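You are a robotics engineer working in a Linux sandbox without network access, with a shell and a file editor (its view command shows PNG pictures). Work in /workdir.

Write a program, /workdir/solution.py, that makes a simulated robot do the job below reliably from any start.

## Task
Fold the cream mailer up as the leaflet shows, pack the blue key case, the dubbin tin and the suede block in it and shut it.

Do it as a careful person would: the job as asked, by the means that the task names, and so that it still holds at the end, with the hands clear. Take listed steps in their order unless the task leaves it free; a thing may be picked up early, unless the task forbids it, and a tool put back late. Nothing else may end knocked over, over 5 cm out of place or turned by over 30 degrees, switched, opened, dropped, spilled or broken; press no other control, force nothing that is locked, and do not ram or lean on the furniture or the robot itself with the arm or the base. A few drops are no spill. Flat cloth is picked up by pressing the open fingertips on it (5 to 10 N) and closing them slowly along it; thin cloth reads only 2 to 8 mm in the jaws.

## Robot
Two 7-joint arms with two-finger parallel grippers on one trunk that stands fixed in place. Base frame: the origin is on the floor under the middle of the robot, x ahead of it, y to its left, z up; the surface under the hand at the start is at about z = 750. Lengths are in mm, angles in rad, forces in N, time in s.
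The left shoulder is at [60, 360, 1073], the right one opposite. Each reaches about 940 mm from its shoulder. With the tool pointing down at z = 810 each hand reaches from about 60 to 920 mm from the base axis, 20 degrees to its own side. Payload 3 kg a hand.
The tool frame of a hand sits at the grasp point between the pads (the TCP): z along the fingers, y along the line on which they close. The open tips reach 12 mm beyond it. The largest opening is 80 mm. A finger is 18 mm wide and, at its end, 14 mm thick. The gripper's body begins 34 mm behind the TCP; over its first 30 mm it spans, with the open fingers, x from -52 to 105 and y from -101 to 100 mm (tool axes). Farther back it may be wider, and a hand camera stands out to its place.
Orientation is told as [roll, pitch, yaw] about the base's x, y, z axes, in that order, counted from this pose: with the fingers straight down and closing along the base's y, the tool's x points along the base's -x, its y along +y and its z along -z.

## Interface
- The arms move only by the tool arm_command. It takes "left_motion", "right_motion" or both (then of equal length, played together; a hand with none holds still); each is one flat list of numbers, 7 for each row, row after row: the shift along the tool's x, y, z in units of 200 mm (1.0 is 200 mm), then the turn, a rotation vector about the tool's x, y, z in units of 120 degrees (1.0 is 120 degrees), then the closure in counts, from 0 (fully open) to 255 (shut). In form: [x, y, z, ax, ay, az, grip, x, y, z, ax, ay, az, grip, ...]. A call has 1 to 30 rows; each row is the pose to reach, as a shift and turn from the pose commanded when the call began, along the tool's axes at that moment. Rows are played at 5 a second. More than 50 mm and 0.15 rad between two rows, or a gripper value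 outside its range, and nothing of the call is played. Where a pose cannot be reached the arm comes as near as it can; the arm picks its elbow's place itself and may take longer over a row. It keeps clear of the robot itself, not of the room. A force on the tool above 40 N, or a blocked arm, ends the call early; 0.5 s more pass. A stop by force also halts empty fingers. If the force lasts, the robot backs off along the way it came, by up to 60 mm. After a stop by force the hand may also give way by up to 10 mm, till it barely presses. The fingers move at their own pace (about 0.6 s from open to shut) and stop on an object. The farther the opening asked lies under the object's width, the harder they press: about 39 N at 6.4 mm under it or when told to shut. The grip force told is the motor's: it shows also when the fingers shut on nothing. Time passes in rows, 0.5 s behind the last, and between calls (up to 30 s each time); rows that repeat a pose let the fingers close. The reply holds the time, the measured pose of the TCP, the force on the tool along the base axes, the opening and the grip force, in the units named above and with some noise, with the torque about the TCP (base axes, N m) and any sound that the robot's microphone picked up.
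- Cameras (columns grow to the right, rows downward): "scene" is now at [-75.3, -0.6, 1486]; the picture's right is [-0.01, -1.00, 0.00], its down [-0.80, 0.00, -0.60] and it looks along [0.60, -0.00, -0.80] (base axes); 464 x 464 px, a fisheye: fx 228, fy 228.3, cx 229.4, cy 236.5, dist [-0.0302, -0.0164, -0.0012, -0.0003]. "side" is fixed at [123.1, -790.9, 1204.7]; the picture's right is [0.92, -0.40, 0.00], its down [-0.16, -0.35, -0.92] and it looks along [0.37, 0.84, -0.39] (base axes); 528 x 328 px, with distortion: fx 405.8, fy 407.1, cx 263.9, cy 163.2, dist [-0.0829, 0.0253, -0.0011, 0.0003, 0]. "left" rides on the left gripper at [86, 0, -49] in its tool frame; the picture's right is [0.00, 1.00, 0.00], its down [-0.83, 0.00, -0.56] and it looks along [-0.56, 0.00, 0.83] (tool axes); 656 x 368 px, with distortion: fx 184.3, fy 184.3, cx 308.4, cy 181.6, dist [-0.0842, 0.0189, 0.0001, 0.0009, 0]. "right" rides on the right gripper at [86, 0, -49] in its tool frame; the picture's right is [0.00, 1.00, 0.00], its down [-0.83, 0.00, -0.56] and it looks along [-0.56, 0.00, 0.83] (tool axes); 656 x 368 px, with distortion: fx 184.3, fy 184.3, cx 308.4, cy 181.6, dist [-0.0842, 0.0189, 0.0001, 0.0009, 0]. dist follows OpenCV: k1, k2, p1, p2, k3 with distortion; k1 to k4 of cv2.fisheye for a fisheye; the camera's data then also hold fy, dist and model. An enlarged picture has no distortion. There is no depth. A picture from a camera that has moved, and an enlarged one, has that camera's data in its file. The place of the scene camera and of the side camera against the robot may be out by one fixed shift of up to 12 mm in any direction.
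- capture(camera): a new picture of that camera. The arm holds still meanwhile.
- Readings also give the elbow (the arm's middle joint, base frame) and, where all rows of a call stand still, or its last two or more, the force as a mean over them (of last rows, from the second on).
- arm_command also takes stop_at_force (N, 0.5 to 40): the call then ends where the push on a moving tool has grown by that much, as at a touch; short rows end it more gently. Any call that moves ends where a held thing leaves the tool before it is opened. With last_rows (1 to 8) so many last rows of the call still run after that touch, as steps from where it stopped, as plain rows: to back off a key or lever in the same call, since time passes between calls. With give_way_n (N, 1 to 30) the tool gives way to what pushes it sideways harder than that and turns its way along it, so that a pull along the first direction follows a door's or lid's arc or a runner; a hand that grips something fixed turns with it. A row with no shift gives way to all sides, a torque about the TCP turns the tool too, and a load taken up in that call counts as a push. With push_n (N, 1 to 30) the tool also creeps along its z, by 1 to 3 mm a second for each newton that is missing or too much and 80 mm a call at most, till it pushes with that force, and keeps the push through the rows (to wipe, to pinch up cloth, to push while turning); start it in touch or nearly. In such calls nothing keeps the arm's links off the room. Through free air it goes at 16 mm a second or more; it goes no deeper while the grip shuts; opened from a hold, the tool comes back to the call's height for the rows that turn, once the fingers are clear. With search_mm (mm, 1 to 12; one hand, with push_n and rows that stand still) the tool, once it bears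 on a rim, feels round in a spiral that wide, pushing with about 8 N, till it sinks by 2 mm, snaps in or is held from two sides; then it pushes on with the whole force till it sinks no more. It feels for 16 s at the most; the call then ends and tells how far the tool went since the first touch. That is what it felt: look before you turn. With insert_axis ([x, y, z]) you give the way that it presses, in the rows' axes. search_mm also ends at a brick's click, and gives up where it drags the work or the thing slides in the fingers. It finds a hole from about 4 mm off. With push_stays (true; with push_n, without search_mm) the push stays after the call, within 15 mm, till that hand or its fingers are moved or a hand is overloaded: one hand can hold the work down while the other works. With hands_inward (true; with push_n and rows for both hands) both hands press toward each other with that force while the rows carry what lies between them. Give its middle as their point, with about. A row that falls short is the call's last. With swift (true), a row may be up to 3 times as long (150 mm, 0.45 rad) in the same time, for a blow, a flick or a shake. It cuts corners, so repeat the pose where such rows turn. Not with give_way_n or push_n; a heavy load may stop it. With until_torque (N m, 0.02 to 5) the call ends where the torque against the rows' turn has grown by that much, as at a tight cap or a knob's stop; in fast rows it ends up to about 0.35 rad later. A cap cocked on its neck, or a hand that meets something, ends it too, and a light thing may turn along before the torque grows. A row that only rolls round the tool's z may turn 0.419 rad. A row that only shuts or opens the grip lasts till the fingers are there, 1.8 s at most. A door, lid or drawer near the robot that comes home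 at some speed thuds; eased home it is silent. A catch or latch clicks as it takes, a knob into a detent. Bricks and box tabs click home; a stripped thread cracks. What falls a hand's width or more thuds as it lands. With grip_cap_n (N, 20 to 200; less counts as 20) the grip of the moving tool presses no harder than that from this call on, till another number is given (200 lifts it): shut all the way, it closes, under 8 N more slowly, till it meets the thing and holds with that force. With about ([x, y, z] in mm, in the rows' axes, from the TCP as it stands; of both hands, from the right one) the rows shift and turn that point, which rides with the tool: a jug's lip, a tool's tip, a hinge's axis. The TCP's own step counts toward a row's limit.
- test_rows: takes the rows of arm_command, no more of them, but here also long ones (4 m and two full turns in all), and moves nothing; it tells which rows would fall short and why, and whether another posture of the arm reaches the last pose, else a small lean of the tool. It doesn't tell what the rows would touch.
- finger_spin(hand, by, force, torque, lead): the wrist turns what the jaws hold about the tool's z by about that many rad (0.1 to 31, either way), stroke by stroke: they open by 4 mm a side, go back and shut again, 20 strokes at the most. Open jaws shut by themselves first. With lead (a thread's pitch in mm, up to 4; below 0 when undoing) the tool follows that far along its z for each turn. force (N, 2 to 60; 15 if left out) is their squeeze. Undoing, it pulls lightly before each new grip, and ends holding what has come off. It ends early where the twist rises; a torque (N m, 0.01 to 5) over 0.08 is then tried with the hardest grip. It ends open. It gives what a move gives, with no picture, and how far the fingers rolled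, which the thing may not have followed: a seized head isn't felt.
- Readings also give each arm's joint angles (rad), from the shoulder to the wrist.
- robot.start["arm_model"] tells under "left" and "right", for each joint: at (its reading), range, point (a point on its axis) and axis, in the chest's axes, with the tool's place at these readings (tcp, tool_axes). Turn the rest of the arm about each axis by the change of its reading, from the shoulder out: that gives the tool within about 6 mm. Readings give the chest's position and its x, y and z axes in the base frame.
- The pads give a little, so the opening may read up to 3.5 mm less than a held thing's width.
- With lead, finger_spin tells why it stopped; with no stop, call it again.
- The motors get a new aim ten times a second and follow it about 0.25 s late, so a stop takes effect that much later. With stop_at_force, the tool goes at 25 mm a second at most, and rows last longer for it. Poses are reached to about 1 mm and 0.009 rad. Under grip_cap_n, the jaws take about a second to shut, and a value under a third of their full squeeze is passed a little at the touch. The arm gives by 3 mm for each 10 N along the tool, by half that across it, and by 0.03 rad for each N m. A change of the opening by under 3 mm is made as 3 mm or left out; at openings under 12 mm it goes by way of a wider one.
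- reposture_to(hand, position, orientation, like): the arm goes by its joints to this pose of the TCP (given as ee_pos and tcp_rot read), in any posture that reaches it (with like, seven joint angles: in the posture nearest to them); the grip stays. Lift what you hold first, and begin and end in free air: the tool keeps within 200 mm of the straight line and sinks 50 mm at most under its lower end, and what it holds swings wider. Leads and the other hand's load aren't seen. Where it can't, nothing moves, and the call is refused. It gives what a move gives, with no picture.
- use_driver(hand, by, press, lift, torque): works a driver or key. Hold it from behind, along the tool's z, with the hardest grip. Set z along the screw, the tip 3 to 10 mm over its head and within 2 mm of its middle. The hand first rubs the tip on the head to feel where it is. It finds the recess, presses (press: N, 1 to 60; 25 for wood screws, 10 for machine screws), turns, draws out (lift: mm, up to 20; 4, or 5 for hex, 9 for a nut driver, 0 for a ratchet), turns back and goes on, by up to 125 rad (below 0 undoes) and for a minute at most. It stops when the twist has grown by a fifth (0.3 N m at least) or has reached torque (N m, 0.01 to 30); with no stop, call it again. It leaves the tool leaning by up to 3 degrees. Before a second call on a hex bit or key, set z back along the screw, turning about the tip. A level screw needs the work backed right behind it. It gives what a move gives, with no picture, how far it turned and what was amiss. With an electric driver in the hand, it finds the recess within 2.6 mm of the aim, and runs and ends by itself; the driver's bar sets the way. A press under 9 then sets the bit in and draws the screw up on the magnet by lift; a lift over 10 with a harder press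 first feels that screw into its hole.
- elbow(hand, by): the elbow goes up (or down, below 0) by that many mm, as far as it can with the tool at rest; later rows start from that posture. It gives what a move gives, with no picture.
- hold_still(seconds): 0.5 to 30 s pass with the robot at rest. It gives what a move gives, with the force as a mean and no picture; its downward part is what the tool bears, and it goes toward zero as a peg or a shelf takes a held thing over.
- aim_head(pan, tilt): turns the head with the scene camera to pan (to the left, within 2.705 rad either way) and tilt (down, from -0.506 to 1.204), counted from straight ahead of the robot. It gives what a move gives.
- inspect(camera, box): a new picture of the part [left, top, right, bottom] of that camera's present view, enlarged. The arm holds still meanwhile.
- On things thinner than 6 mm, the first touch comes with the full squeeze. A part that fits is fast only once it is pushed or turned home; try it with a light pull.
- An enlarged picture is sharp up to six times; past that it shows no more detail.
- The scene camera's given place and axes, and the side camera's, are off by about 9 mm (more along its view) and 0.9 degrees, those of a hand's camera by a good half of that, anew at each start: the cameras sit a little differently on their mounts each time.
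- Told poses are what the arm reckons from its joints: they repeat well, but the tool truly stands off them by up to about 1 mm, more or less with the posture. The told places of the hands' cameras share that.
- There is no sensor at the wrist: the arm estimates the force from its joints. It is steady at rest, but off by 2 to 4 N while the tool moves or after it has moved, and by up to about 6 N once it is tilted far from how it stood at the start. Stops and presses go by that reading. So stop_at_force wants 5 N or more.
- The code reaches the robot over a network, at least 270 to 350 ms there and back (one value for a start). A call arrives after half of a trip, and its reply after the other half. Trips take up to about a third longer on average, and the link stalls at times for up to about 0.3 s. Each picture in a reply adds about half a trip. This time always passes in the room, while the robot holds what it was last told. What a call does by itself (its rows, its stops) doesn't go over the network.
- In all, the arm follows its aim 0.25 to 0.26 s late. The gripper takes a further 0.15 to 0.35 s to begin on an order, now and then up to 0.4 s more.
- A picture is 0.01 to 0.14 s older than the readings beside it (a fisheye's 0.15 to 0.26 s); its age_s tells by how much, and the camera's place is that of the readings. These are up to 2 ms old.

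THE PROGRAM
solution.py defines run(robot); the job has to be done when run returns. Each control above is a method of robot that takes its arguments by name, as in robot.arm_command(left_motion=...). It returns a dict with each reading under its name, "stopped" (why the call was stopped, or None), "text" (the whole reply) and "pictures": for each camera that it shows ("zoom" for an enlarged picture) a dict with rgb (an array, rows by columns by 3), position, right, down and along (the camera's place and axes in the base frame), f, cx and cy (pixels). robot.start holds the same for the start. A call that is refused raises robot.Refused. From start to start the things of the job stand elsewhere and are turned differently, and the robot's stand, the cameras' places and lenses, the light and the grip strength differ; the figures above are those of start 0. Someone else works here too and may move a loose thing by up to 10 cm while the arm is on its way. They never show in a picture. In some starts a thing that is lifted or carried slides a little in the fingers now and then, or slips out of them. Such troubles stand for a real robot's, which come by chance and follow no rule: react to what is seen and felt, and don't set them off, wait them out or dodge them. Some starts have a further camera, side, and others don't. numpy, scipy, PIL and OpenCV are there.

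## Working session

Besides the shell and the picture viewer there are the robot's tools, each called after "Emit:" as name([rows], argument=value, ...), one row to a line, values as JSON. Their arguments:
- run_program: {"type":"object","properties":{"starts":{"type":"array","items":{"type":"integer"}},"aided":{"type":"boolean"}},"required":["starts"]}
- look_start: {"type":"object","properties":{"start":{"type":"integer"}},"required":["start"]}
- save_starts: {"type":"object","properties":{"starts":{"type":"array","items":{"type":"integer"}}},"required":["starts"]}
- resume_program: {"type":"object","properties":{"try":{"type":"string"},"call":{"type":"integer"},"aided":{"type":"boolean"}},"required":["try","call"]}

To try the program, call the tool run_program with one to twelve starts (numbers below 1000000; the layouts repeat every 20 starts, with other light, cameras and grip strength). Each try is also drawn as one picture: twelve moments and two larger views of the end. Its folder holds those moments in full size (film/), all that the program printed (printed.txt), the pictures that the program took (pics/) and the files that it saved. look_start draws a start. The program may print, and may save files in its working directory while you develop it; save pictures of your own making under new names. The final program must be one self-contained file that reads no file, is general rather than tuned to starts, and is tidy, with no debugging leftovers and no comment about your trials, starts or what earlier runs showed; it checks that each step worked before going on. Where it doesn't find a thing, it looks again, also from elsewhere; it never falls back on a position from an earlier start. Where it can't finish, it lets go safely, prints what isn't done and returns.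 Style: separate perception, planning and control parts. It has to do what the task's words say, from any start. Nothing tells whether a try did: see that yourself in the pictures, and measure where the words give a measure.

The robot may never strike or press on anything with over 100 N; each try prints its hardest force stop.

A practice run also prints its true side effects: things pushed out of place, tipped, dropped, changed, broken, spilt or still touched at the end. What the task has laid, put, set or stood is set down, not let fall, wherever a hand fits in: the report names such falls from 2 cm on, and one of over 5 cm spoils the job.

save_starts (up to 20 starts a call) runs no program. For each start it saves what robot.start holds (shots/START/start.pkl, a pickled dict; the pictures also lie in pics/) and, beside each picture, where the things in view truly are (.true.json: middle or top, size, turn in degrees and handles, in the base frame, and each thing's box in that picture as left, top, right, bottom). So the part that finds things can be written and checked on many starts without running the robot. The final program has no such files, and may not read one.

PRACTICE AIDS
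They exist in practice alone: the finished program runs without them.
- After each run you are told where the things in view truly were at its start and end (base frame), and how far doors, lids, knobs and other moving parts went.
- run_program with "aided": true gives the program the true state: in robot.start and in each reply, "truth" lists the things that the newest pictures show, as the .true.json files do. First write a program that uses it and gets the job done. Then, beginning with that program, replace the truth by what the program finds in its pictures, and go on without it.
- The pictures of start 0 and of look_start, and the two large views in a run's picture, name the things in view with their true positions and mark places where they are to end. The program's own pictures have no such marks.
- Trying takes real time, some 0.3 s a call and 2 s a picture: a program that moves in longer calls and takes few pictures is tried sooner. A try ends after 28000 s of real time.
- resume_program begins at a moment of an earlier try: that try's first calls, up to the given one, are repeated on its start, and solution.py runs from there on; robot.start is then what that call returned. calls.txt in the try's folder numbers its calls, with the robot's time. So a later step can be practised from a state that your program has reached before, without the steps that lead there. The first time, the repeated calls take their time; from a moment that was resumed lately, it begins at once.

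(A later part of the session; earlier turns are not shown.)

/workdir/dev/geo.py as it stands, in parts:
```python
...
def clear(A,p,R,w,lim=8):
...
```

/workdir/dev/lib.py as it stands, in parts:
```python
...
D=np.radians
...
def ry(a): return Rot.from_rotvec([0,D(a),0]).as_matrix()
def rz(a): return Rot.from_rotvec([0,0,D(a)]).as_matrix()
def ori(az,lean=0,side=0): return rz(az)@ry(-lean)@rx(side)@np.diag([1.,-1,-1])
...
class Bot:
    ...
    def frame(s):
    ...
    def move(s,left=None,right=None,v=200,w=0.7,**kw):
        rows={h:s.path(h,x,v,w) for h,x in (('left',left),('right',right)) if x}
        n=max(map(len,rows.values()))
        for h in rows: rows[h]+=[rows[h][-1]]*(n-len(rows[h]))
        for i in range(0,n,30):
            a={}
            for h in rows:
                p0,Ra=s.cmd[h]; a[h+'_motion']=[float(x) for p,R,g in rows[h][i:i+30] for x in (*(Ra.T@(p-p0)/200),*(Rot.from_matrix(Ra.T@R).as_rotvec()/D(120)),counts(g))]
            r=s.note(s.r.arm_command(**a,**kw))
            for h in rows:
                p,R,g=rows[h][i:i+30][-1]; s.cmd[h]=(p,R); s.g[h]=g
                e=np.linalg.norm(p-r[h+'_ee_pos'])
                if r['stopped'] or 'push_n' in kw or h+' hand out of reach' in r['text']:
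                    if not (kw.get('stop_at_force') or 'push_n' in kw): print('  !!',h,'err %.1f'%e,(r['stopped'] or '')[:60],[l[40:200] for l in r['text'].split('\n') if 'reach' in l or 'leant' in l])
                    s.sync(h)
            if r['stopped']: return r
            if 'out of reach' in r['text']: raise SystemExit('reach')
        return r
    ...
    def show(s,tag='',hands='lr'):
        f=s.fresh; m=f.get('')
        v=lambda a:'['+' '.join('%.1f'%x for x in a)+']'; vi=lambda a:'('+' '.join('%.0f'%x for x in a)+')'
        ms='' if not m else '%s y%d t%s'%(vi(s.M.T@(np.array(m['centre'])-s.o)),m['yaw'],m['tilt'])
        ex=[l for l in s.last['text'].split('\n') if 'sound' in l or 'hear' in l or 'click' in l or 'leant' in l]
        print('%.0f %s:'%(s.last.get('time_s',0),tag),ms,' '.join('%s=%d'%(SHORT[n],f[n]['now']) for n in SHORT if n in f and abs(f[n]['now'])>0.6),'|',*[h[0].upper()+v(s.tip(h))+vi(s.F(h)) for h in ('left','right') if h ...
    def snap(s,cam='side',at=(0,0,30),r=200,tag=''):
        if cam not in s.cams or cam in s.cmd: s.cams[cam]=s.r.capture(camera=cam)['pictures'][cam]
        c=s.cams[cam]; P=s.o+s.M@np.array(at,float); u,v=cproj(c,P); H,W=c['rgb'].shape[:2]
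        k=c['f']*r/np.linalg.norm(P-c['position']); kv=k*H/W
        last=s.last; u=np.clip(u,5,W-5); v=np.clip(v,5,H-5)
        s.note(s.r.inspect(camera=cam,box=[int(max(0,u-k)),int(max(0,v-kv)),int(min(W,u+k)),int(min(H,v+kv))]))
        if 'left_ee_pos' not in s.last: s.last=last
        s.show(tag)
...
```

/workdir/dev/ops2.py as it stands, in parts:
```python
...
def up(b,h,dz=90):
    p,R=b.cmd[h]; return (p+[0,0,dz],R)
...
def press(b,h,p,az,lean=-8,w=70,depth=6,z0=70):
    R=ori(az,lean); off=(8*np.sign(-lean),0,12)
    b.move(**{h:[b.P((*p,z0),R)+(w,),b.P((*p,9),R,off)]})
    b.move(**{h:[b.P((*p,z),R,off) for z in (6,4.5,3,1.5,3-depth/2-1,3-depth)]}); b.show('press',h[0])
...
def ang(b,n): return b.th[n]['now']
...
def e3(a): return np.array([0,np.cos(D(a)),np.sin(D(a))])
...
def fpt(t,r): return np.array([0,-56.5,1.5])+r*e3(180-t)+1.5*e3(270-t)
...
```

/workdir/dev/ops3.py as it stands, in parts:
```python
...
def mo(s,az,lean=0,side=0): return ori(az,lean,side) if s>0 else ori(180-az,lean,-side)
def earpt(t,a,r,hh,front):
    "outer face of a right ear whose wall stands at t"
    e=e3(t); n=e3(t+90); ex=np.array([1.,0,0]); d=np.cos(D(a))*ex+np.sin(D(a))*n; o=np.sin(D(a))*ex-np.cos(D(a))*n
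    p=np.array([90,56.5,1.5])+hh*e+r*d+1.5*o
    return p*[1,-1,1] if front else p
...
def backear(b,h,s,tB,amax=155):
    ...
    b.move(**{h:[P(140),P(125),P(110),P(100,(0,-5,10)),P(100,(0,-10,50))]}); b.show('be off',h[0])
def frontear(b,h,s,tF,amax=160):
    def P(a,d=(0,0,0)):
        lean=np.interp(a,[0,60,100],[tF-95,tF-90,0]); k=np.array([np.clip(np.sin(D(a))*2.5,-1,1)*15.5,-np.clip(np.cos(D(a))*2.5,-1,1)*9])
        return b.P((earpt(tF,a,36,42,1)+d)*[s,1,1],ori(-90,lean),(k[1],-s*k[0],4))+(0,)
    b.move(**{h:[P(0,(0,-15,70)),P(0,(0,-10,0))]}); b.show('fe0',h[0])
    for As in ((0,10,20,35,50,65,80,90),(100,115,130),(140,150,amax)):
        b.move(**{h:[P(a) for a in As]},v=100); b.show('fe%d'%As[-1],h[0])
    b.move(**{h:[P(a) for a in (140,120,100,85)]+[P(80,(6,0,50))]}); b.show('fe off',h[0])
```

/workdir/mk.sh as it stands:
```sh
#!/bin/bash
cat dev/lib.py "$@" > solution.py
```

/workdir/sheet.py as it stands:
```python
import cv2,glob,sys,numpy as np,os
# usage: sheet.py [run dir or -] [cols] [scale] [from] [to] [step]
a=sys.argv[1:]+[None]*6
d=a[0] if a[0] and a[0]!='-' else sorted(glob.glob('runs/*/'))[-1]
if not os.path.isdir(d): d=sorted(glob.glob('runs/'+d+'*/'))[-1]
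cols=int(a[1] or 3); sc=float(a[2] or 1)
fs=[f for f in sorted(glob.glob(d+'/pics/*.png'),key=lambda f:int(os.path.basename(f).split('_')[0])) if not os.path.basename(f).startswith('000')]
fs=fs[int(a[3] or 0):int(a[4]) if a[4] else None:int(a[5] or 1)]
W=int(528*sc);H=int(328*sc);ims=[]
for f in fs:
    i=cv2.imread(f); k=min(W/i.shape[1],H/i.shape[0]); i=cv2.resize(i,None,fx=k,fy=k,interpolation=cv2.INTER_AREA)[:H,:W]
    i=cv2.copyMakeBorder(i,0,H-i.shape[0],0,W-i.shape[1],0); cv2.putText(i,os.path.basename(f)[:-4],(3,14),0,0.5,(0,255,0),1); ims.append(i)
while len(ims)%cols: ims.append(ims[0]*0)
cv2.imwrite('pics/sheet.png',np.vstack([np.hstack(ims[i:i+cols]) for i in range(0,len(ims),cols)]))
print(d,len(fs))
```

Emit:
resume_program(try="runs/023_start17", call=24, aided=true)

```text
start 17: the program ran to its end; ended at 191 s after 63 calls; force stops 0; side effects: mailer left inner is still touched; picture: runs/026_start17/film.png
truly, at the start (base frame, mm): cream mailer middle [403.0, 3.0, 751.0], turned -91.0 degrees; blue key case middle [623.0, 300.0, 758.0], turned -105.0 degrees; cream mailer inside top [407.0, 3.0, 753.0], turned -91.0 degrees; dubbin tin middle [423.0, -266.0, 758.0], turned 6.0 degrees; suede block middle [618.0, -174.0, 758.0], turned -155.0 degrees; cream mailer left back ear middle [490.0, 117.0, 751.0], turned to 0.0 degrees (shut 90.0, open 0.0); cream mailer left inner wall middle [405.0, 194.0, 751.0], turned to 0.0 degrees (shut 90.0, open 0.0); cream mailer left wall top middle [404.0, 161.0, 751.0], turned to 0.0 degrees (shut 90.0, open 0.0); cream mailer left outer wall middle [404.0, 127.0, 751.0], turned to -0.0 degrees (shut 90.0, open 0.0); cream mailer left lid wing middle [577.0, 105.0, 751.0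], turned to 0.0 degrees (shut 90.0, open 0.0); cream mailer back wall middle [490.0, 2.0, 751.0], turned to -0.0 degrees (shut 90.0, open 0.0); cream mailer left front ear middle [318.0, 118.0, 751.0], turned to -0.0 degrees (shut 90.0, open 0.0); cream mailer lid middle [575.0, 1.0, 751.0], turned to -0.0 degrees (shut 90.0, open 0.0); cream mailer tuck flap middle [657.0, 0.0, 751.0], turned to -0.0 degrees (shut 90.0, open 0.0); leaflet middle [775.0, -69.0, 895.0], turned -100.0 degrees; cream mailer front wall middle [316.0, 4.0, 751.0], turned to 0.0 degrees (shut 90.0, open 0.0)
truly, at the end (base frame, mm): cream mailer middle [474.0, 0.0, 752.0], turned -89.0 degrees; blue key case middle [623.0, 300.0, 758.0], turned -105.0 degrees; cream mailer inside top [478.0, 0.0, 753.0], turned -89.0 degrees; dubbin tin middle [600.0, -330.0, 758.0], turned 6.0 degrees; suede block middle [618.0, -174.0, 758.0], turned -155.0 degrees; cream mailer left inner wall middle [470.0, 191.0, 751.0], turned to 0.2 degrees (shut 90.0, open 0.0); cream mailer left wall top middle [471.0, 158.0, 751.0], turned to -0.1 degrees (shut 90.0, open 0.0); cream mailer left outer wall middle [472.0, 124.0, 752.0], turned to -0.2 degrees (shut 90.0, open 0.0); cream mailer left front ear middle [410.0, 114.0, 780.0], turned to -0.5 degrees (shut 90.0, open 0.0); cream mailer left back ear middle [542.0, 116.0, 777.0], turned to -6.6 degrees (shut 90.0, open 0.0); cream mailer left lid wing middle [573.0, 106.0, 860.0], turned to 0.2 degrees (shut 90.0, open 0.0); cream mailer front wall middle [412.0, -1.0, 781.0], turned to 79.9 degrees (shut 90.0, open 0.0); cream mailer back wall middle [542.0, 1.0, 780.0], turned to 67.4 degrees (shut 90.0, open 0.0); cream mailer right inner wall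 middle [477.0, -191.0, 752.0], turned to -0.0 degrees (shut 90.0, open 0.0); cream mailer right lid wing middle [576.0, -103.0, 859.0], turned to 0.2 degrees (shut 90.0, open 0.0); cream mailer right front ear middle [414.0, -116.0, 780.0], turned to 0.8 degrees (shut 90.0, open 0.0)
truly, parts that move: cream mailer left back ear turns from 90 (shut) to 0 (open) degrees: 0 at the start, -20.8 to 0.2 on the way, -6.6 at the end; cream mailer left inner wall turns from 90 (shut) to 0 (open) degrees: 0 at the start, 0 to 0.3 on the way, 0.2 at the end; cream mailer left wall top turns from 90 (shut) to 0 (open) degrees: 0 at the start, -0.2 to 0.3 on the way, -0.1 at the end; cream mailer left outer wall turns from 90 (shut) to 0 (open) degrees: -0 at the start, -0.8 to 1.5 on the way, -0.2 at the end; cream mailer left lid wing turns from 90 (shut) to 0 (open) degrees: 0 at the start, 0 to 0.2 on the way, 0.2 at the end; cream mailer back wall turns from 90 (shut) to 0 (open) degrees: -0 at the start, -0.1 to 146.3 on the way, 67.4 at the end; cream mailer left front ear turns from 90 (shut) to 0 (open) degrees: -0 at the start, -12.1 to -0 on the way, -0.5 at the end; cream mailer lid turns from 90 (shut) to 0 (open) degrees: -0 at the start, -0 to 11.3 on the way, 0.6 at the end
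0.7 236.6 24.8](4 0 24)
121 off: (-0 -0 2) y-90 t0 T=21 | R[-20.4 252.0 43.4](-1 2 -1)
frame [352.8  29.6 750. ] -90.0
124 under: (-0 0 2) y-90 t0 F=79 T=21 | R[-39.7 246.4 2.3](0 4 2)
128 B75: (-0 -1 2) y-90 t0 B=76 F=79 L=11 T=26 | R[-40.0 46.6 187.9](0 4 -0)
130 B118: (-0 -1 1) y-90 t0 B=119 F=79 L=9 T=25 | R[-40.7 -81.7 170.7](3 3 3)
132 closed: (-0 -1 1) y-90 t0 B=121 F=79 L=7 T=24 | R[-40.5 -65.3 155.8](1 3 0)
135 B130: (-0 0 2) y-90 t0 B=130 F=79 L=1 T=22 | R[19.4 33.5 37.9](1 3 1)
137 B138: (-0 -1 1) y-90 t0 B=136 F=79 L=1 lb=-1 rb=-1 | R[19.7 29.9 35.2](2 5 3)
138 B144: (-0 -1 1) y-90 t0 B=139 F=79 L=1 lb=-6 rb=-6 | R[19.7 27.5 32.4](0 4 8)
140 B150: (-0 -1 1) y-90 t0 B=143 F=79 L=1 lb=-13 rb=-13 | R[19.8 25.2 29.4](2 5 11)
142 B155: (-0 -1 1) y-90 t0 B=146 F=79 L=1 lb=-20 rb=-20 | R[19.7 23.2 27.1](2 7 15)
146 rel: (-0 -1 2) y-91 t0 F=79 L=0 T=22 lb=-6 rb=-6 | R[149.9 161.4 198.2](-1 1 -0)
frame [351.6  29.6 750. ] -91.0
148 : (-0 0 1) y-91 t0 L=0 T=22 lb=-6 | L[-203.2 -3.4 119.7](-1 -0 -1) R[149.7 -99.4 199.0](-1 3 1)
frame [352.   29.7 750. ] -91.0
151 pinchF w 26.2: (-0 -0 1) y-91 t0 B=82 F=79 L=0 lb=-6 rb=-6 | R[34.6 -56.4 31.0](1 -0 1)
frame [352.2  28.8 750. ] -91.1
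155 carried: (1 0 1) y-90 t0 B=78 F=90 rb=-6 | R[34.0 -56.6 31.2](1 1 4)
frame [469.7  -0.2 750. ] -89.94
158 : (-0 0 1) y-90 t0 B=78 F=79 T=22 rb=-6 | L[-233.1 -117.7 119.7](-1 -0 -1) R[33.7 -56.0 130.0](-0 3 -1)
frame [469.7  -0.2 750. ] -89.94
162 press: (-0 0 2) y-90 t0 F=79 T=22 lb=-6 | L[-202.4 0.5 6.1](1 -4 18)
167 be0: (-0 0 2) y-90 t0 lb=-6 rb=-6 | R[146.1 39.4 19.6](-1 2 0)
170 be85: (-0 -1 4) y-90 t1 F=69 lO=1 lb=-6 rb=85 rf=-1 | R[79.6 -11.4 37.6](-1 2 0)
173 be130: (-0 -1 2) y-90 t0 B=70 F=69 lb=-6 rb=129 rf=-1 | R[32.3 12.4 41.1](1 0 -0)
174 be155: (-0 0 1) y-90 t0 B=67 F=69 lb=-6 rb=150 | R[16.5 35.7 36.9](-1 -0 0)
178 be off: (-0 0 2) y-90 t0 B=67 F=69 lb=-6 rb=77 rf=-1 | R[61.3 -16.0 92.4](-1 2 -0)
frame [469.8   0.  750. ] -90.0
180 fe0: (0 0 2) y-90 t0 F=69 lO=0 lb=-6 rb=77 rf=-1 | R[124.4 -87.8 28.4](-4 2 3)
183 fe90: (0 3 1) y-89 t0 F=120 lb=-6 rb=77 rf=1 | R[74.8 -36.8 44.7](-1 -2 2)
184 fe130: (0 3 1) y-89 t0 B=67 F=124 lb=-6 rb=77 rf=0 | R[51.3 -35.3 41.8](-0 -0 1)
186 fe160: (0 3 1) y-89 t0 B=67 F=111 lb=-6 rb=77 rf=0 | R[42.2 -49.1 36.5](1 0 0)
188 fe off: (0 4 2) y-89 t0 F=80 lb=-6 rb=77 rf=0 | R[88.0 -40.2 93.0](-2 2 0)
frame [473.6   0.2 750. ] -89.02
190 : (0 0 2) y-89 t0 B=67 F=79 lb=-6 rf=0 | L[-202.1 1.0 6.0](0 -2 18) R[249.2 -29.3 198.2](0 1 1)
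```

```bash
cd /workdir; head -c 2800 $(ls -d runs/*/ | tail -1)printed.txt; python sheet.py - 2 1.3 -1
```

```text
56 : (350 30 7) y-90 t5 B=4 F=83 L=0 | L[406.7 252.2 199.6](1 -0 -1) R[293.0 64.6 30.2](2 2 -1)
frame [350.   29.9 750. ] -90.0
59 seat: (-0 0 4) y-90 t3 B=2 F=85 | L[-222.3 56.8 199.6](1 1 -1) R[-35.0 -57.1 23.9](0 2 1)
62 turnF 122: (-0 3 4) y-90 t2 B=2 F=118 | R[-34.9 -44.6 20.5](1 2 0)
65 turnF 64: (-0 -3 4) y-90 t2 B=1 F=62 | R[-35.1 -66.7 21.0](-2 1 1)
frame [350.7  30.  750. ] -90.06
72 press: (-0 2 2) y-90 t0 F=60 | L[-202.9 0.7 6.0](0 -3 21)
76 F130: (-0 2 1) y-90 t0 F=128 | R[-35.5 -9.2 43.0](2 -1 2)
78 F138: (-0 2 1) y-90 t0 F=135 lf=0 | R[-35.5 -4.1 38.2](-1 -2 4)
80 F144: (-0 2 1) y-90 t0 F=139 lf=-4 | R[-35.7 -1.6 35.5](2 -3 7)
81 F150: (-0 2 1) y-90 t0 F=143 lf=-12 | R[-35.6 0.9 33.0](4 -4 12)
83 rel: (-0 2 2) y-90 t0 F=79 | R[-35.1 -61.9 109.0](-1 2 0)
frame [353.2  29.7 750. ] -90.09
83 : (-0 -0 2) y-90 t0 F=79 | L[-203.2 -1.7 6.0](0 -3 22) R[-35.3 -64.4 109.0](-1 2 0)
93 down: (-0 -0 2) y-90 t0 T=0 | R[-19.6 245.0 2.2](5 1 23)
99 shut 72.0 72.9 14.0: (-0 -0 2) y-90 t0 T=0 | R[-19.7 245.0 2.1](6 -1 24)
102 tilt 24 w 61.8 0.0: (-0 1 2) y-90 t0 T=5 | R[-20.7 238.9 18.5](3 -3 23)
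104 off: (-0 -0 2) y-90 t0 T=5 | R[-20.3 252.5 43.1](1 2 0)
frame [353.5  29.6 750. ] -90.0
110 down: (-0 -0 2) y-90 t0 T=6 | R[-20.0 244.5 2.2](5 4 23)
116 shut 71.7 72.6 13.6: (-0 -0 2) y-90 t0 T=6 | R[-20.2 244.5 2.2](6 1 24)
119 tilt 32 w 62.6 7.5: (-0 -0 2) y-90 t0 T=50 | R[-20.7 236.6 24.8](4 0 24)
121 off: (-0 -0 2) y-90 t0 T=21 | R[-20.4 252.0 43.4](-1 2 -1)
frame [352.8  29.6 750. ] -90.0
124 under: (-0 0 2) y-90 t0 F=79 T=21 | R[-39.7 246.4 2.3](0 4 2)
128 B75: (-0 -1 2) y-90 t0 B=76 F=79 L=11 T=26 | R[-40.0 46.6 187.9](0 4 -0)
130 B118: (-0 -1 1) y-90 t0 B=119 F=79 L=9 T=25 | R[-40.7 -81.7 170.7](3 3 3)
132 closed: (-0 -1 1) y-90 t0 B=121 F=79 L=7 T=24 | R[-40.5 -65.3 155.8](1 3 0)
135 B130: (-0 0 2) y-90 t0 B=130 F=79 L=1 T=22 | R[19.4 33.5 37.9](1 3 1)
137 B138: (-0 -1 1) y-90 t0 B=136 F=79 L=1 lb=-1 rb=-1 | R[19.7 29.9 35.2](2 5 3)
138 B144: (-0 -1 1) y-90 t0 B=139 F=79 L=1 lb=-6 rb=-6 | R[19.7 27.5 32.4](0 4 8)
140 B150: (-0 -1 1) y-90 t0 B=143 F=79 L=1 lb=-13 rb=-13 | R[19.8 25.2 29.4](2 5 11)
142 B155: (-0 -1 1) y-90 t0 B=146 F=79 L=1 lb=-20 rb=-20 | R[19.7 23.2 27.1](2 7 15)
146 rel: (-0 -1 2) y-91 t0 F=79 L=0 T=22 lb=-6 rb=-6 | R[149.9 161.4 198.2](-1 1 -0)
frame [351.6  29.6 750. ] -91.0
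148 : (-0 0 1) y-91 t0 L=0 T=22 lb=-6 | L[-203.2 -3.4 119.7](-1 -0 -1) R[149.7 -99.4 199.0](-1 3 1)
frame [352.   29.7 750. ] -91.0
151 pinchF w 26.2: (-0 -0 1) y-91 t0 B=82 F=79 L=0 lb=-6 rb=-6 | R[34.6 -56.4 31.0](1 -0 1)
frame [352.2  28.8 750. ] -91.1
155 carried: (1 0 1) y-90 t0 B=78 F=90 rb=-6 | R[34.0 -56.6 31.2](1 1 4)
frame [469.7  -0.2 750. ] -89.94
158 : (-0 0 1) y-90 t0 B=78 F=79 T=22 rb=-6 | L[-233.1 -117.7 119.7](-1 -0 -1) R[33.7 -56.0 130.0](-runs/026_start17/ 1
```

```bash
cd /workdir; python - <<'E'
s=open('dev/ops3.py').read()
a=s.index('def frontear')
s=s[:a]+'''def frontear(b,h,s,tF,amax=160):
    def P(a,d=(0,0,0)):
        lean=np.interp(a,[0,50,100],[-24,-20,0]); k=np.array([np.clip(np.sin(D(a))*2.5,-1,1)*15.5,-np.clip(np.cos(D(a))*2.5,-1,1)*9])
        t=np.interp(a,[0,20,100,150],[tF,88,88,75])
        return b.P((earpt(t,a,39,np.interp(a,[0,30,70,100,150],[17,17,30,34,22]),1)+d)*[s,1,1],ori(-90,lean),(k[1],-s*k[0],9))+(0,)
    b.move(**{h:[P(0,(0,-25,80)),P(0,(0,-12,0))]}); b.show('fe0',h[0])
    for As in ((0,10,20,35),(50,65,80,90),(100,115,130),(140,150,amax)):
        b.move(**{h:[P(a) for a in As]},v=100); b.show('fe%d'%As[-1],h[0])
    b.move(**{h:[P(a) for a in (140,120,100,85)]+[P(80,(6,0,50))]}); b.show('fe off',h[0])
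def wallpt(O,T,I,r):
    "outer face of the right inner wall"
    e=lambda a:np.array([np.cos(D(a)),0,np.sin(D(a))])
    return np.array([93.2,0,1.5])+61*e(O)+6.8*e(O+T)+r*e(O+T+I)+1.5*e(O+T+I-90)
def holdF(b,h,s,t,x=-60,lean=-30,zt=36):
    R=mo(-s,0,lean); P=lambda t,r,w,d=0: b.P(fpt(t,r)+[s*(x-d*.5),0,d]+1.5*e3(90-t),R)+(w,)
    b.move(**{h:[P(t,zt,50,90),P(t,zt,50,25),P((t+90)/2,zt,50),P(90,zt,0),0,0,0]},grip_cap_n=200); b.show('holdF w %.1f'%b.last[h+'_grip_width'],h[0])
'''
open('dev/ops3.py','w').write(s)
E
cat > dev/e9.py <<'E'
def run(robot):
    b=Bot(robot); b.snap('scene',r=330);b.o[:2]=470,0;b.M=rz(-90); b.snap('scene',at=(70,0,30),r=100); b.frame(); p,R=b.cmd['left']; b.cmd['left']=(p-[0,0,6],R)
    frontear(b,'right',1,72); b.frame()
    b.move(right=[b.P((180,-30,120),ori(-90)),b.P((200,-30,120),ori(-45))],left=[up(b,'left',10),up(b,'left',120)])
    b.snap('scene',at=(-70,0,30),r=100); b.frame()
    press(b,'right',(210,0),0,-20,depth=6)
    backear(b,'left',-1,70); b.frame()
    frontear(b,'left',-1,70); b.frame()
    b.move(left=[b.P((-180,-30,120),ori(-90)),b.P((-180,-50,140),ori(-135))],right=[up(b,'right',10),up(b,'right',120)])
    b.snap('scene',at=(0,-20,30),r=150); b.frame()
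    holdF(b,'left',1,ang(b,'front wall'))
    for x in (140,120,100,90,80,70,60,50,40,30):
        p,R=b.P((x,-10,64),ori(-90)); p0,Ra=b.cmd['right']
        r=robot.test_rows(right_motion=[float(v) for v in (*(Ra.T@(p-p0)/200),*(Rot.from_matrix(Ra.T@R).as_rotvec()/D(120)),100)]); print(x,r['text'][:160])
E
./mk.sh dev/ops2.py dev/ops3.py dev/e9.py; grep -n "177\.\|178\." runs/026_start17/calls.txt
```

```text
79:79 177.9 s arm_command
```

Emit:
resume_program(try="runs/026_start17", call=79, aided=true)

```text
start 17: the program ran to its end; ended at 233 s after 37 calls; force stops 2, the hardest at 40 N; side effects: mailer front is still touched; picture: runs/027_start17/film.png
truly, at the start (base frame, mm): cream mailer middle [403.0, 3.0, 751.0], turned -91.0 degrees; blue key case middle [623.0, 300.0, 758.0], turned -105.0 degrees; cream mailer inside top [407.0, 3.0, 753.0], turned -91.0 degrees; dubbin tin middle [423.0, -266.0, 758.0], turned 6.0 degrees; suede block middle [618.0, -174.0, 758.0], turned -155.0 degrees; cream mailer left back ear middle [490.0, 117.0, 751.0], turned to 0.0 degrees (shut 90.0, open 0.0); cream mailer left inner wall middle [405.0, 194.0, 751.0], turned to 0.0 degrees (shut 90.0, open 0.0); cream mailer left wall top middle [404.0, 161.0, 751.0], turned to 0.0 degrees (shut 90.0, open 0.0); cream mailer left outer wall middle [404.0, 127.0, 751.0], turned to -0.0 degrees (shut 90.0, open 0.0); cream mailer left lid wing middle [577.0, 105.0, 751.0], turned to 0.0 degrees (shut 90.0, open 0.0); cream mailer back wall middle [490.0, 2.0, 751.0], turned to -0.0 degrees (shut 90.0, open 0.0); cream mailer left front ear middle [318.0, 118.0, 751.0], turned to -0.0 degrees (shut 90.0, open 0.0); cream mailer lid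 middle [575.0, 1.0, 751.0], turned to -0.0 degrees (shut 90.0, open 0.0); cream mailer tuck flap middle [657.0, 0.0, 751.0], turned to -0.0 degrees (shut 90.0, open 0.0); leaflet middle [775.0, -69.0, 895.0], turned -100.0 degrees; cream mailer front wall middle [316.0, 4.0, 751.0], turned to 0.0 degrees (shut 90.0, open 0.0)
truly, at the end (base frame, mm): cream mailer middle [567.0, -5.0, 751.0], turned -93.0 degrees; blue key case middle [637.0, 297.0, 758.0], turned -89.0 degrees; cream mailer inside top [571.0, -5.0, 753.0], turned -93.0 degrees; dubbin tin middle [600.0, -330.0, 758.0], turned 6.0 degrees; suede block middle [638.0, -191.0, 758.0], turned -117.0 degrees; cream mailer left front ear middle [526.0, 110.0, 781.0], turned to 22.9 degrees (shut 90.0, open 0.0); cream mailer front wall middle [511.0, -2.0, 782.0], turned to 90.2 degrees (shut 90.0, open 0.0); cream mailer left outer wall middle [573.0, 119.0, 752.0], turned to 0.0 degrees (shut 90.0, open 0.0); cream mailer left back ear middle [616.0, 89.0, 787.0], turned to 75.9 degrees (shut 90.0, open 0.0); cream mailer right front ear middle [516.0, -115.0, 781.0], turned to 25.7 degrees (shut 90.0, open 0.0); cream mailer left wall top middle [575.0, 153.0, 752.0], turned to 0.3 degrees (shut 90.0, open 0.0); cream mailer right back ear middle [607.0, -102.0, 787.0], turned to 77.2 degrees (shut 90.0, open 0.0); cream mailer right lid wing middle [660.0, -114.0, 860.0], turned to 0.2 degrees (shut 90.0, open 0.0); cream mailer right outer wall middle [561.0, -129.0, 752.0], turned to 0.0 degrees (shut 90.0, open 0.0); cream mailer right wall top middle [560.0, -163.0, 752.0], turned to 0.0 degrees (shut 90.0, open 0.0); cream mailer back wall middle [634.0, -8.0, 780.0], turned to 69.4 degrees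 (shut 90.0, open 0.0)
truly, parts that move: cream mailer left back ear turns from 90 (shut) to 0 (open) degrees: 0 at the start, -20.8 to 148.3 on the way, 75.9 at the end; cream mailer left inner wall turns from 90 (shut) to 0 (open) degrees: 0 at the start, 0 to 0.4 on the way, 0.3 at the end; cream mailer left wall top turns from 90 (shut) to 0 (open) degrees: 0 at the start, -0.2 to 0.4 on the way, 0.3 at the end; cream mailer left outer wall turns from 90 (shut) to 0 (open) degrees: -0 at the start, -1.6 to 1.5 on the way, 0 at the end; cream mailer left lid wing turns from 90 (shut) to 0 (open) degrees: 0 at the start, 0 to 0.2 on the way, 0.2 at the end; cream mailer back wall turns from 90 (shut) to 0 (open) degrees: -0 at the start, -0.1 to 146.3 on the way, 69.4 at the end; cream mailer left front ear turns from 90 (shut) to 0 (open) degrees: -0 at the start, -12.1 to 50 on the way, 22.9 at the end; cream mailer lid turns from 90 (shut) to 0 (open) degrees: -0 at the start, -0.3 to 11.3 on the way, -0.3 at the end
 2 -0)
frame [469.8   0.  750. ] -90.0
182 fe0: (0 0 2) y-90 t0 F=69 lb=-6 rb=77 rf=-1 | R[128.2 -82.9 10.6](-1 2 2)
184 fe35: (-4 6 3) y-89 t1 F=94 rI=0 rO=-2 rT=1 lb=-6 rb=77 rf=55 | R[109.6 -43.2 15.5](6 1 2)
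  !! right err 26.2 stopped in row 4 (left hand): the force on the tool passed i []
185 fe90: (-23 27 1) y-83 t0 F=82 rI=0 lb=-6 rb=77 lf=0 rf=25 | R[97.1 -28.9 24.0](-1 0 0)
188 fe130: (-69 45 1) y-84 t0 F=78 lb=-6 rb=77 rf=25 | R[50.9 -22.9 29.2](-0 2 0)
189 fe160: (-69 45 2) y-84 t0 F=78 lb=-6 rb=77 rf=25 | R[41.8 -39.8 23.4](-1 0 -0)
191 fe off: (-69 45 2) y-84 t0 F=78 lb=-6 rb=77 rf=25 | R[89.3 -24.5 80.3](-1 2 -0)
frame [515.3  69.  750. ] -84.08
194 : (0 1 2) y-84 t0 lb=-6 rb=77 lf=0 rf=25 | L[-139.7 -29.7 125.9](0 1 -0) R[200.3 -31.3 120.1](-2 2 0)
frame [516.  69. 750.] -84.0
199 press: (0 0 2) y-84 t0 lb=-6 rb=77 lf=0 rf=25 | R[203.3 -1.3 6.0](-1 -3 18)
201 be0: (0 0 2) y-84 t0 B=69 lb=-5 rb=77 lf=0 rf=25 | L[-150.1 45.2 24.8](-0 1 -1)
205 be85: (0 0 6) y-84 t3 B=82 F=77 rO=2 lb=76 rf=25 | L[-82.3 -3.7 48.2](-1 2 -1)
207 be130: (0 0 3) y-84 t1 B=70 F=77 rO=0 lb=128 rb=77 rf=25 | L[-35.3 20.4 50.6](-1 -0 -1)
208 be155: (0 0 1) y-84 t0 B=62 F=77 lb=148 rb=77 rf=25 | L[-19.9 44.0 45.5](-2 -2 1)
211 be off: (0 0 2) y-84 t0 B=63 F=77 lb=76 rb=77 rf=25 | L[-64.7 -9.0 102.5](-1 0 -1)
frame [516.   69.2 750. ] -84.27
214 fe0: (0 -0 2) y-84 t0 F=77 lb=76 rb=77 rf=25 | L[-132.0 -81.2 16.2](-2 -1 -0)
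216 fe35: (3 6 5) y-86 t1 B=63 F=94 lO=-1 rO=0 lb=76 rb=77 lf=50 rf=25 | L[-114.1 -41.6 21.3](-12 -5 2)
  !! left err 46.5 stopped in row 2 (right hand): the force on the tool passed  []
217 fe90: (9 16 1) y-88 t0 F=82 lb=76 rb=77 lf=22 rf=25 | L[-113.7 -39.9 22.3](-2 -1 -1)
219 fe130: (72 40 1) y-93 t0 F=81 lb=75 rb=77 lf=23 rf=25 | L[-49.8 -22.2 29.7](-2 -0 2)
220 fe160: (83 40 1) y-92 t0 F=71 lb=75 rb=77 lf=23 rf=25 | L[-39.6 -39.2 22.8](-0 1 -1)
222 fe off: (82 43 2) y-93 t0 B=67 F=72 rb=77 lf=23 rf=25 | L[-88.1 -23.9 80.1](-0 -1 -2)
frame [566.6  -8.  750. ] -92.91
225 : (-0 0 2) y-93 t0 lb=75 rb=77 lf=23 rf=25 | L[-179.3 -49.4 138.9](0 0 -2) R[128.5 -21.8 125.4](-3 1 -1)
frame [566.7  -8.  750. ] -93.0
229 holdF w 3.0: (-3 0 2) y-93 t0 B=69 F=90 lb=75 rb=77 lf=22 rf=25 | L[-59.3 -56.1 36.9](-2 1 1)
140 every row is in reach
120 every row is in reach
100 every row is in reach
90 every row is in reach
80 every row is in reach
70 every row is in reach
60 every row is in reach
50 every row is in reach
40 every row is in reach
30 every row is in reach
```

```bash
cd /workdir; head -c 1900 $(ls -d runs/*/ | tail -1)printed.txt
```

```text
178 : (470 0 2) y-90 t0 B=67 F=69 lb=-6 rb=77 rf=-1 | L[470.2 202.0 6.1](-4 -1 18) R[453.7 -61.6 92.3](2 1 -0)
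178 : (0 0 2) y-90 t0 B=67 F=69 lb=-6 rb=77 rf=-1 | L[-202.0 0.2 6.1](1 -4 18) R[61.6 -16.3 92.3](-1 2 -0)
frame [469.8   0.  750. ] -90.0
182 fe0: (0 0 2) y-90 t0 F=69 lb=-6 rb=77 rf=-1 | R[128.2 -82.9 10.6](-1 2 2)
184 fe35: (-4 6 3) y-89 t1 F=94 rI=0 rO=-2 rT=1 lb=-6 rb=77 rf=55 | R[109.6 -43.2 15.5](6 1 2)
  !! right err 26.2 stopped in row 4 (left hand): the force on the tool passed i []
185 fe90: (-23 27 1) y-83 t0 F=82 rI=0 lb=-6 rb=77 lf=0 rf=25 | R[97.1 -28.9 24.0](-1 0 0)
188 fe130: (-69 45 1) y-84 t0 F=78 lb=-6 rb=77 rf=25 | R[50.9 -22.9 29.2](-0 2 0)
189 fe160: (-69 45 2) y-84 t0 F=78 lb=-6 rb=77 rf=25 | R[41.8 -39.8 23.4](-1 0 -0)
191 fe off: (-69 45 2) y-84 t0 F=78 lb=-6 rb=77 rf=25 | R[89.3 -24.5 80.3](-1 2 -0)
frame [515.3  69.  750. ] -84.08
194 : (0 1 2) y-84 t0 lb=-6 rb=77 lf=0 rf=25 | L[-139.7 -29.7 125.9](0 1 -0) R[200.3 -31.3 120.1](-2 2 0)
frame [516.  69. 750.] -84.0
199 press: (0 0 2) y-84 t0 lb=-6 rb=77 lf=0 rf=25 | R[203.3 -1.3 6.0](-1 -3 18)
201 be0: (0 0 2) y-84 t0 B=69 lb=-5 rb=77 lf=0 rf=25 | L[-150.1 45.2 24.8](-0 1 -1)
205 be85: (0 0 6) y-84 t3 B=82 F=77 rO=2 lb=76 rf=25 | L[-82.3 -3.7 48.2](-1 2 -1)
207 be130: (0 0 3) y-84 t1 B=70 F=77 rO=0 lb=128 rb=77 rf=25 | L[-35.3 20.4 50.6](-1 -0 -1)
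208 be155: (0 0 1) y-84 t0 B=62 F=77 lb=148 rb=77 rf=25 | L[-19.9 44.0 45.5](-2 -2 1)
211 be off: (0 0 2) y-84 t0 B=63 F=77 lb=76 rb=77 rf=25 | L[-64.7 -9.0 102.5](-1 0 -1)
frame [516.   69.2 750. ] -84.27
214 fe0: (0 -0 2) y-84 t0 F=77 lb=76 rb=77 rf=25 | L[-132.0 -81.2 16.2](-2 -1 -0)
216 fe35: (3 6 5) y-86 t1 B=63 F=94 lO=-1 rO=0 lb=76 rb=77 lf=50 rf=25 | L[-114.1 -41.6 21.3](-12 -5 2)
  !! left err 46.5 stopped in row 2 (right hand): the force on the tool passed  []
217 fe90: (9 16 1) y-88 t0 F=82 lb=76 rb=77 lf=22 rf=25 | L[-113.7 -39.
```

```bash
cd /workdir; cat > /tmp/t2.py <<'E'
exec(open('/workdir/dev/geo.py').read())
exec(open('/workdir/dev/ops3.py').read())
for tF in (76,90):
  print('F',tF)
  for a in (0,15,30,45,60,75,90,105,120,135,150,160):
    lean=np.interp(a,[0,45,100],[-22,-18,0]); side=np.interp(a,[0,45,100,140],[0,-22,-24,-12])
    k=np.array([np.clip(np.sin(D(a))*4,-1,1)*14,-np.clip(np.cos(D(a))*4,-1,1)*9])
    R=ori(-90,lean,side); p=earpt(tF,a,40,np.interp(a,[0,90],[23,27]),1)-R@[k[1],-k[0],-4]
    print(a,p,R[:,2].round(2).tolist(),clear(dict(F=tF,B=70,rb=77,rf=a),p,R,0,6))
E
python /tmp/t2.py
```

```text
F 76Traceback (most recent call last):
  File "/tmp/t2.py", line 8, in <module>
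    R=ori(-90,lean,side); p=earpt(tF,a,40,np.interp(a,[0,90],[23,27]),1)-R@[k[1],-k[0],-4]
                            ~~~~~^^^^^^^^^^^^^^^^^^^^^^^^^^^^^^^^^^^^^^^
  File "<string>", line 57, in earpt
NameError: name 'e3' is not defined
```

```bash
cd /workdir; sed -i "s#^exec(open('/workdir/dev/ops3.py').read())#exec(open('/workdir/dev/ops2.py').read());exec(open('/workdir/dev/ops3.py').read())#; s/R@\[k\[1\],-k\[0\],-4\]/R@[k[1],k[0],-4]/; s/\[0,-22,-24,-12\]/[0,22,24,12]/" /tmp/t2.py; python /tmp/t2.py
```

```text
F 76
0 [130.  -70.4  16.4] [-0.0, 0.37, -0.93] pad-/rf=-1 pad+/rf=-1 fin-/rf=2 fin+/rf=2 block/F=4 palm/F=4 fiN+/rf=4 block/rf=6 palm/rf=6
15 [143.4 -61.2  21.4] [0.13, 0.35, -0.93] palm/F=-7 fiN+/rf=-1 fin+/rf=-0 pad+/rf=0 palm/rf=0 block/rf=1 block/F=1 pad-/rf=5
30 [139.9 -52.6  26.3] [0.25, 0.32, -0.91] palm/F=-17 fiN+/rf=-6 block/F=-5 fin+/rf=-3 block/rf=-3 palm/rf=-3 pad+/rf=-1
45 [133.8 -45.2  31. ] [0.37, 0.29, -0.88] palm/F=-17 block/F=-9 fiN+/rf=-8 fin+/rf=-6 block/rf=-3 palm/rf=-3 pad+/rf=-2 fiN+/F=6
60 [125.8 -39.   34.2] [0.38, 0.21, -0.9] fin+/rf=-7 palm/F=-7 block/F=-7 fiN+/rf=-5 pad+/rf=-3 block/rf=3 palm/rf=3
75 [116.2 -34.9  36.8] [0.39, 0.13, -0.91] fin+/rf=-6 block/F=-4 pad+/rf=-3 palm/F=-2 fiN+/rf=-1
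90 [105.9 -24.3  39.3] [0.4, 0.05, -0.91] pad+/rf=-5 fin+/rf=-4 block/F=-1 fiN+/rf=5
105 [ 95.6 -16.2  38.8] [0.38, 0.0, -0.92] fin+/rf=-5 pad+/rf=-3 block/F=4
120 [ 85.8 -19.7  36.8] [0.31, 0.0, -0.95] fin+/rf=-5 pad+/rf=-1 block/F=5
135 [ 77.3 -25.6  34.2] [0.23, 0.0, -0.97] fin+/rf=-3 pad+/rf=0
150 [ 70.6 -33.4  31.8] [0.21, 0.0, -0.98] fin+/rf=-1 pad+/rf=-0 palm/F=4 block/F=6
160 [ 67.5 -39.4  30.3] [0.21, 0.0, -0.98] palm/F=-2 pad+/rf=-0 fin+/rf=0 block/F=4 pad-/rf=5
F 90
0 [130.  -64.8  17.4] [-0.0, 0.37, -0.93] pad-/rf=-1 pad+/rf=-1 fin-/rf=5 fin+/rf=5
15 [143.4 -55.2  20. ] [0.13, 0.35, -0.93] palm/F=-7 pad+/rf=-1 palm/rf=0 block/rf=1 block/F=1 fin+/rf=3 pad-/rf=5 fiN+/rf=5
30 [139.9 -46.2  22.5] [0.25, 0.32, -0.91] palm/F=-19 block/F=-7 block/rf=-6 palm/rf=-6 fiN+/rf=-1 fin+/rf=-1 pad+/rf=0
45 [133.8 -38.3  25.2] [0.37, 0.29, -0.88] palm/F=-27 block/F=-13 block/rf=-8 palm/rf=-8 fiN+/rf=-7 fin+/rf=-4 pad+/rf=-1 fiN+/F=1
60 [125.8 -31.8  26.8] [0.38, 0.21, -0.9] palm/F=-16 block/F=-12 fin+/rf=-8 fiN+/rf=-6 block/rf=-4 palm/rf=-4 pad+/rf=-2
75 [116.2 -27.4  28.3] [0.39, 0.13, -0.91] block/F=-11 palm/F=-8 fin+/rf=-7 pad+/rf=-3 fiN+/rf=-3 block/rf=2 palm/rf=2
90 [105.9 -16.6  30.4] [0.4, 0.05, -0.91] block/F=-9 pad+/rf=-4 fin+/rf=-4 fiN+/rf=3 palm/F=6
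105 [95.6 -8.5 30.2] [0.38, 0.0, -0.92] block/F=-5 fin+/rf=-5 pad+/rf=-3 cam/F=3 fiN+/rf=6
120 [ 85.8 -12.1  29. ] [0.31, 0.0, -0.95] fin+/rf=-6 block/F=-4 pad+/rf=-2 fiN+/rf=6
135 [ 77.3 -18.2  27.9] [0.23, 0.0, -0.97] fin+/rf=-5 pad+/rf=-2 block/F=-1 fiN+/rf=5 palm/F=6
150 [ 70.6 -26.2  27.5] [0.21, 0.0, -0.98] fin+/rf=-4 palm/F=-2 pad+/rf=-1 block/F=-0 fiN+/rf=5 pad-/rf=5
160 [ 67.5 -32.4  27.5] [0.21, 0.0, -0.98] palm/F=-8 fin+/rf=-3 pad+/rf=-1 block/F=-0 pad-/rf=4 fin-/rf=5 fiN+/rf=5 fiN-/rf=6
```

```bash
cd /workdir; sed -i "s/\[0,22,24,12\]/[0,-20,-22,-12]/" /tmp/t2.py; python /tmp/t2.py
```

```text
F 76
0 [130.  -70.4  16.4] [-0.0, 0.37, -0.93] pad-/rf=-1 pad+/rf=-1 fin-/rf=2 fin+/rf=2 block/F=4 palm/F=4 fiN+/rf=4 block/rf=6 palm/rf=6
15 [142.5 -60.   18.2] [-0.12, 0.35, -0.93] pad+/rf=-0 fin+/rf=1 fiN+/rf=1 pad-/rf=4
30 [138.1 -50.4  19.9] [-0.23, 0.32, -0.92] pad+/rf=-0 fin+/rf=0 fiN+/rf=1 pad-/rf=6
45 [131.1 -42.1  21.4] [-0.34, 0.29, -0.89] pad+/rf=-1 fin+/rf=0 fiN+/rf=3
60 [123.  -36.6  24.1] [-0.35, 0.21, -0.91] pad+/rf=-1 fin+/rf=-0 fiN+/rf=4
75 [113.4 -33.4  26.3] [-0.36, 0.13, -0.92] pad+/rf=-1 fin+/rf=-0 fiN+/rf=3
90 [103.  -23.7  28.5] [-0.37, 0.05, -0.93] pad+/rf=-1 fin+/rf=-0 fiN+/rf=6
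105 [ 92.8 -16.2  28.4] [-0.35, -0.0, -0.94] pad+/rf=-1 fin+/rf=1
120 [ 83.5 -19.7  28.3] [-0.29, -0.0, -0.96] pad+/rf=-1 fin+/rf=1
135 [ 75.5 -25.6  27.7] [-0.23, -0.0, -0.97] pad+/rf=-1 fin+/rf=1
150 [ 69.  -33.4  26. ] [-0.21, -0.0, -0.98] pad+/rf=-1 fin+/rf=2 pad-/rf=5
160 [ 65.8 -39.4  24.5] [-0.21, -0.0, -0.98] pad+/rf=-1 fin+/rf=3 pad-/rf=3 block/F=5 palm/F=5
F 90
0 [130.  -64.8  17.4] [-0.0, 0.37, -0.93] pad-/rf=-1 pad+/rf=-1 fin-/rf=5 fin+/rf=5
15 [142.5 -54.   16.8] [-0.12, 0.35, -0.93] pad+/rf=-1 pad-/rf=3 fin+/rf=4
30 [138.1 -43.9  16.1] [-0.23, 0.32, -0.92] pad+/rf=-0 fin+/rf=3 pad-/rf=5
45 [131.1 -35.2  15.6] [-0.34, 0.29, -0.89] pad+/rf=-1 fin+/rf=3 pad-/rO=5 fiN+/rf=6
60 [123.  -29.4  16.7] [-0.35, 0.21, -0.91] pad+/rf=-1 fin+/rf=1 fiN+/rf=3
75 [113.4 -25.9  17.9] [-0.36, 0.13, -0.92] pad+/rf=-1 fin+/rf=1 fiN+/rf=2
90 [103.  -16.   19.6] [-0.37, 0.05, -0.93] pad+/rf=-1 fin+/rf=-0 fiN+/rf=1
105 [92.8 -8.5 19.8] [-0.35, -0.0, -0.94] pad+/rf=-1 fin+/rf=0 block/rb=4 fiN+/rf=6
120 [ 83.5 -12.1  20.6] [-0.29, -0.0, -0.96] fin+/rf=-0 pad+/rf=-0 block/rb=2 block/F=3 block/rf=5 fiN+/rf=5
135 [ 75.5 -18.2  21.4] [-0.23, -0.0, -0.97] fin+/rf=-1 pad+/rf=0 block/rb=2 block/F=2 block/rf=4 fiN+/rf=4 palm/rf=6
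150 [ 69.  -26.2  21.7] [-0.21, -0.0, -0.98] fin+/rf=-1 pad+/rf=0 block/F=1 palm/F=1 block/rb=2 block/rf=3 palm/rf=3 fiN+/rf=4
160 [ 65.8 -32.4  21.7] [-0.21, -0.0, -0.98] fin+/rf=-1 block/F=0 palm/F=0 pad+/rf=0 block/rf=2 palm/rf=2 fiN+/rf=3 pad-/rf=5 block/rb=5
```

```bash
cd /workdir; python - <<'E'
s=open('dev/ops3.py').read()
a=s.index('def frontear'); z=s.index('def wallpt')
s=s[:a]+'''def frontear(b,h,s,tF,amax=160):
    def P(a,d=(0,0,0)):
        lean=np.interp(a,[0,45,100],[-22,-18,0]); side=np.interp(a,[0,45,100,140],[0,-25,-26,-14])
        k=np.array([np.clip(np.sin(D(a))*4,-1,1)*14,-np.clip(np.cos(D(a))*4,-1,1)*9])
        return b.P((earpt(76,a,40,np.interp(a,[0,90],[24,28]),1)+d)*[s,1,1],mo(s,-90,lean,side),(k[1],s*k[0],8))+(0,)
    b.move(**{h:[P(0,(0,-25,80)),P(0,(0,-14,0))]}); b.show('fe0',h[0])
    for As in ((0,15,30,45),(60,75,90),(105,120,135),(150,amax)):
        b.move(**{h:[P(a) for a in As]},v=100); b.show('fe%d'%As[-1],h[0])
    b.move(**{h:[P(a) for a in (140,120,100,85)]+[P(80,(6,0,50))]}); b.show('fe off',h[0])
'''+s[z:]+'''
def roll(b,h,g,s,y=-10,stop=None):
    p0,R0_=b.cmd[g]; H=b.o+b.M@[-93*s,0,0]
    def tip(r): Q=b.M@ry(-r*s)@b.M.T; return (H+Q@(p0-H),Q@R0_)
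    def P(p,tilt,off,w): return b.P((np.array(p)+[0,y,0])*[s,1,1],mo(s,-90,0,-tilt),(0,s*off[0],12-off[1]))+(w,)
    ramp=lambda p: P(p,42,(16,12),0)
    b.move(**{g:[tip(r) for r in (4,8,12)],h:[ramp((235,0,110)),ramp((235,0,66))]}); b.show('tipped')
    b.move(**{h:[ramp((212,0,64))]}); b.show('under')
    b.move(**{g:[tip(r) for r in (9,6,3,0)],h:[ramp((x,0,64)) for x in (210,208,205,201)]}); b.show('level')
    b.move(**{h:[ramp(wallpt(*a,57.5)) for a in ((35,4,3),(45,5,4),(53,6,5))]+[P(wallpt(*a,45),t,(14,0),0) for a,t in (((65,6,5),42),((78,6,5),38),((90,8,6),32))]},v=120); b.show('O up')
    b.move(**{h:[P(wallpt(*a,45),t,(14+w/2,0),w) for a,t,w in (((90,15,8),28,16),((90,22,10),25,32),((90,30,10),22,48),((90,45,10),20,52),((90,60,10),17,52),((90,72,10),14,52))]},v=120); b.show('top')
    if stop: stop()
    for A in ((((90,88,12),37,8,52),((90,90,25),39,3,48),((90,90,40),40,0,41)),(((90,90,55),40,0,33),((90,90,70),40,0,24),((90,90,80),40,0,17))):
        b.move(**{h:[P(wallpt(*a,r),t,(w/2,0),w) for a,r,t,w in A for _ in (0,1)]},grip_cap_n=20); b.show('I %d w %.1f f %.1f'%(A[-1][0][2],b.last[h+'_grip_width'],b.last[h+'_finger_force']))
        if stop: stop()
    b.move(**{h:[P((89.7,0,22),0,(0,0),0)]*8}); b.show('shut w %.1f f %.1f'%(b.last[h+'_grip_width'],b.last[h+'_finger_force']))
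'''
open('dev/ops3.py','w').write(s)
s=open('dev/lib.py').read()
s=s.replace("            if r['stopped']: return r\n","            if r['stopped'] and not kw.get('stop_at_force') and getattr(s,'strict',1): s.show('STOP'); raise SystemExit('stop')\n            if r['stopped']: return r\n")
open('dev/lib.py','w').write(s)
E
cat > dev/e9.py <<'E'
def run(robot):
    b=Bot(robot); b.snap('scene',r=330);b.o[:2]=470,0;b.M=rz(-90); b.snap('scene',at=(70,0,30),r=100); b.frame(); p,R=b.cmd['left']; b.cmd['left']=(p-[0,0,6],R)
    frontear(b,'right',1,72); b.frame()
    b.move(right=[b.P((180,-30,120),ori(-90)),b.P((200,-30,120),ori(-45))],left=[up(b,'left',10),up(b,'left',120)])
    b.snap('scene',at=(-70,0,30),r=100); b.frame()
    press(b,'right',(210,0),0,-20,depth=6)
    backear(b,'left',-1,78); b.frame()
    frontear(b,'left',-1,70); b.frame()
    b.move(left=[b.P((-180,-30,120),ori(-90)),b.P((-180,-50,140),ori(-135))],right=[up(b,'right',10),up(b,'right',120)])
    b.snap('scene',at=(0,-20,30),r=150); b.frame()
    holdF(b,'left',1,ang(b,'front wall'))
    b.snap('scene',at=(110,0,30),r=100); b.frame()
    b.move(right=[b.P((240,-10,140),ori(-90))])
    roll(b,'right','left',1)
    b.snap('side',at=(60,0,30),r=150); b.snap('right',at=(90,0,50),r=90)
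E
./mk.sh dev/ops2.py dev/ops3.py dev/e9.py
```

```text
(no output)
```

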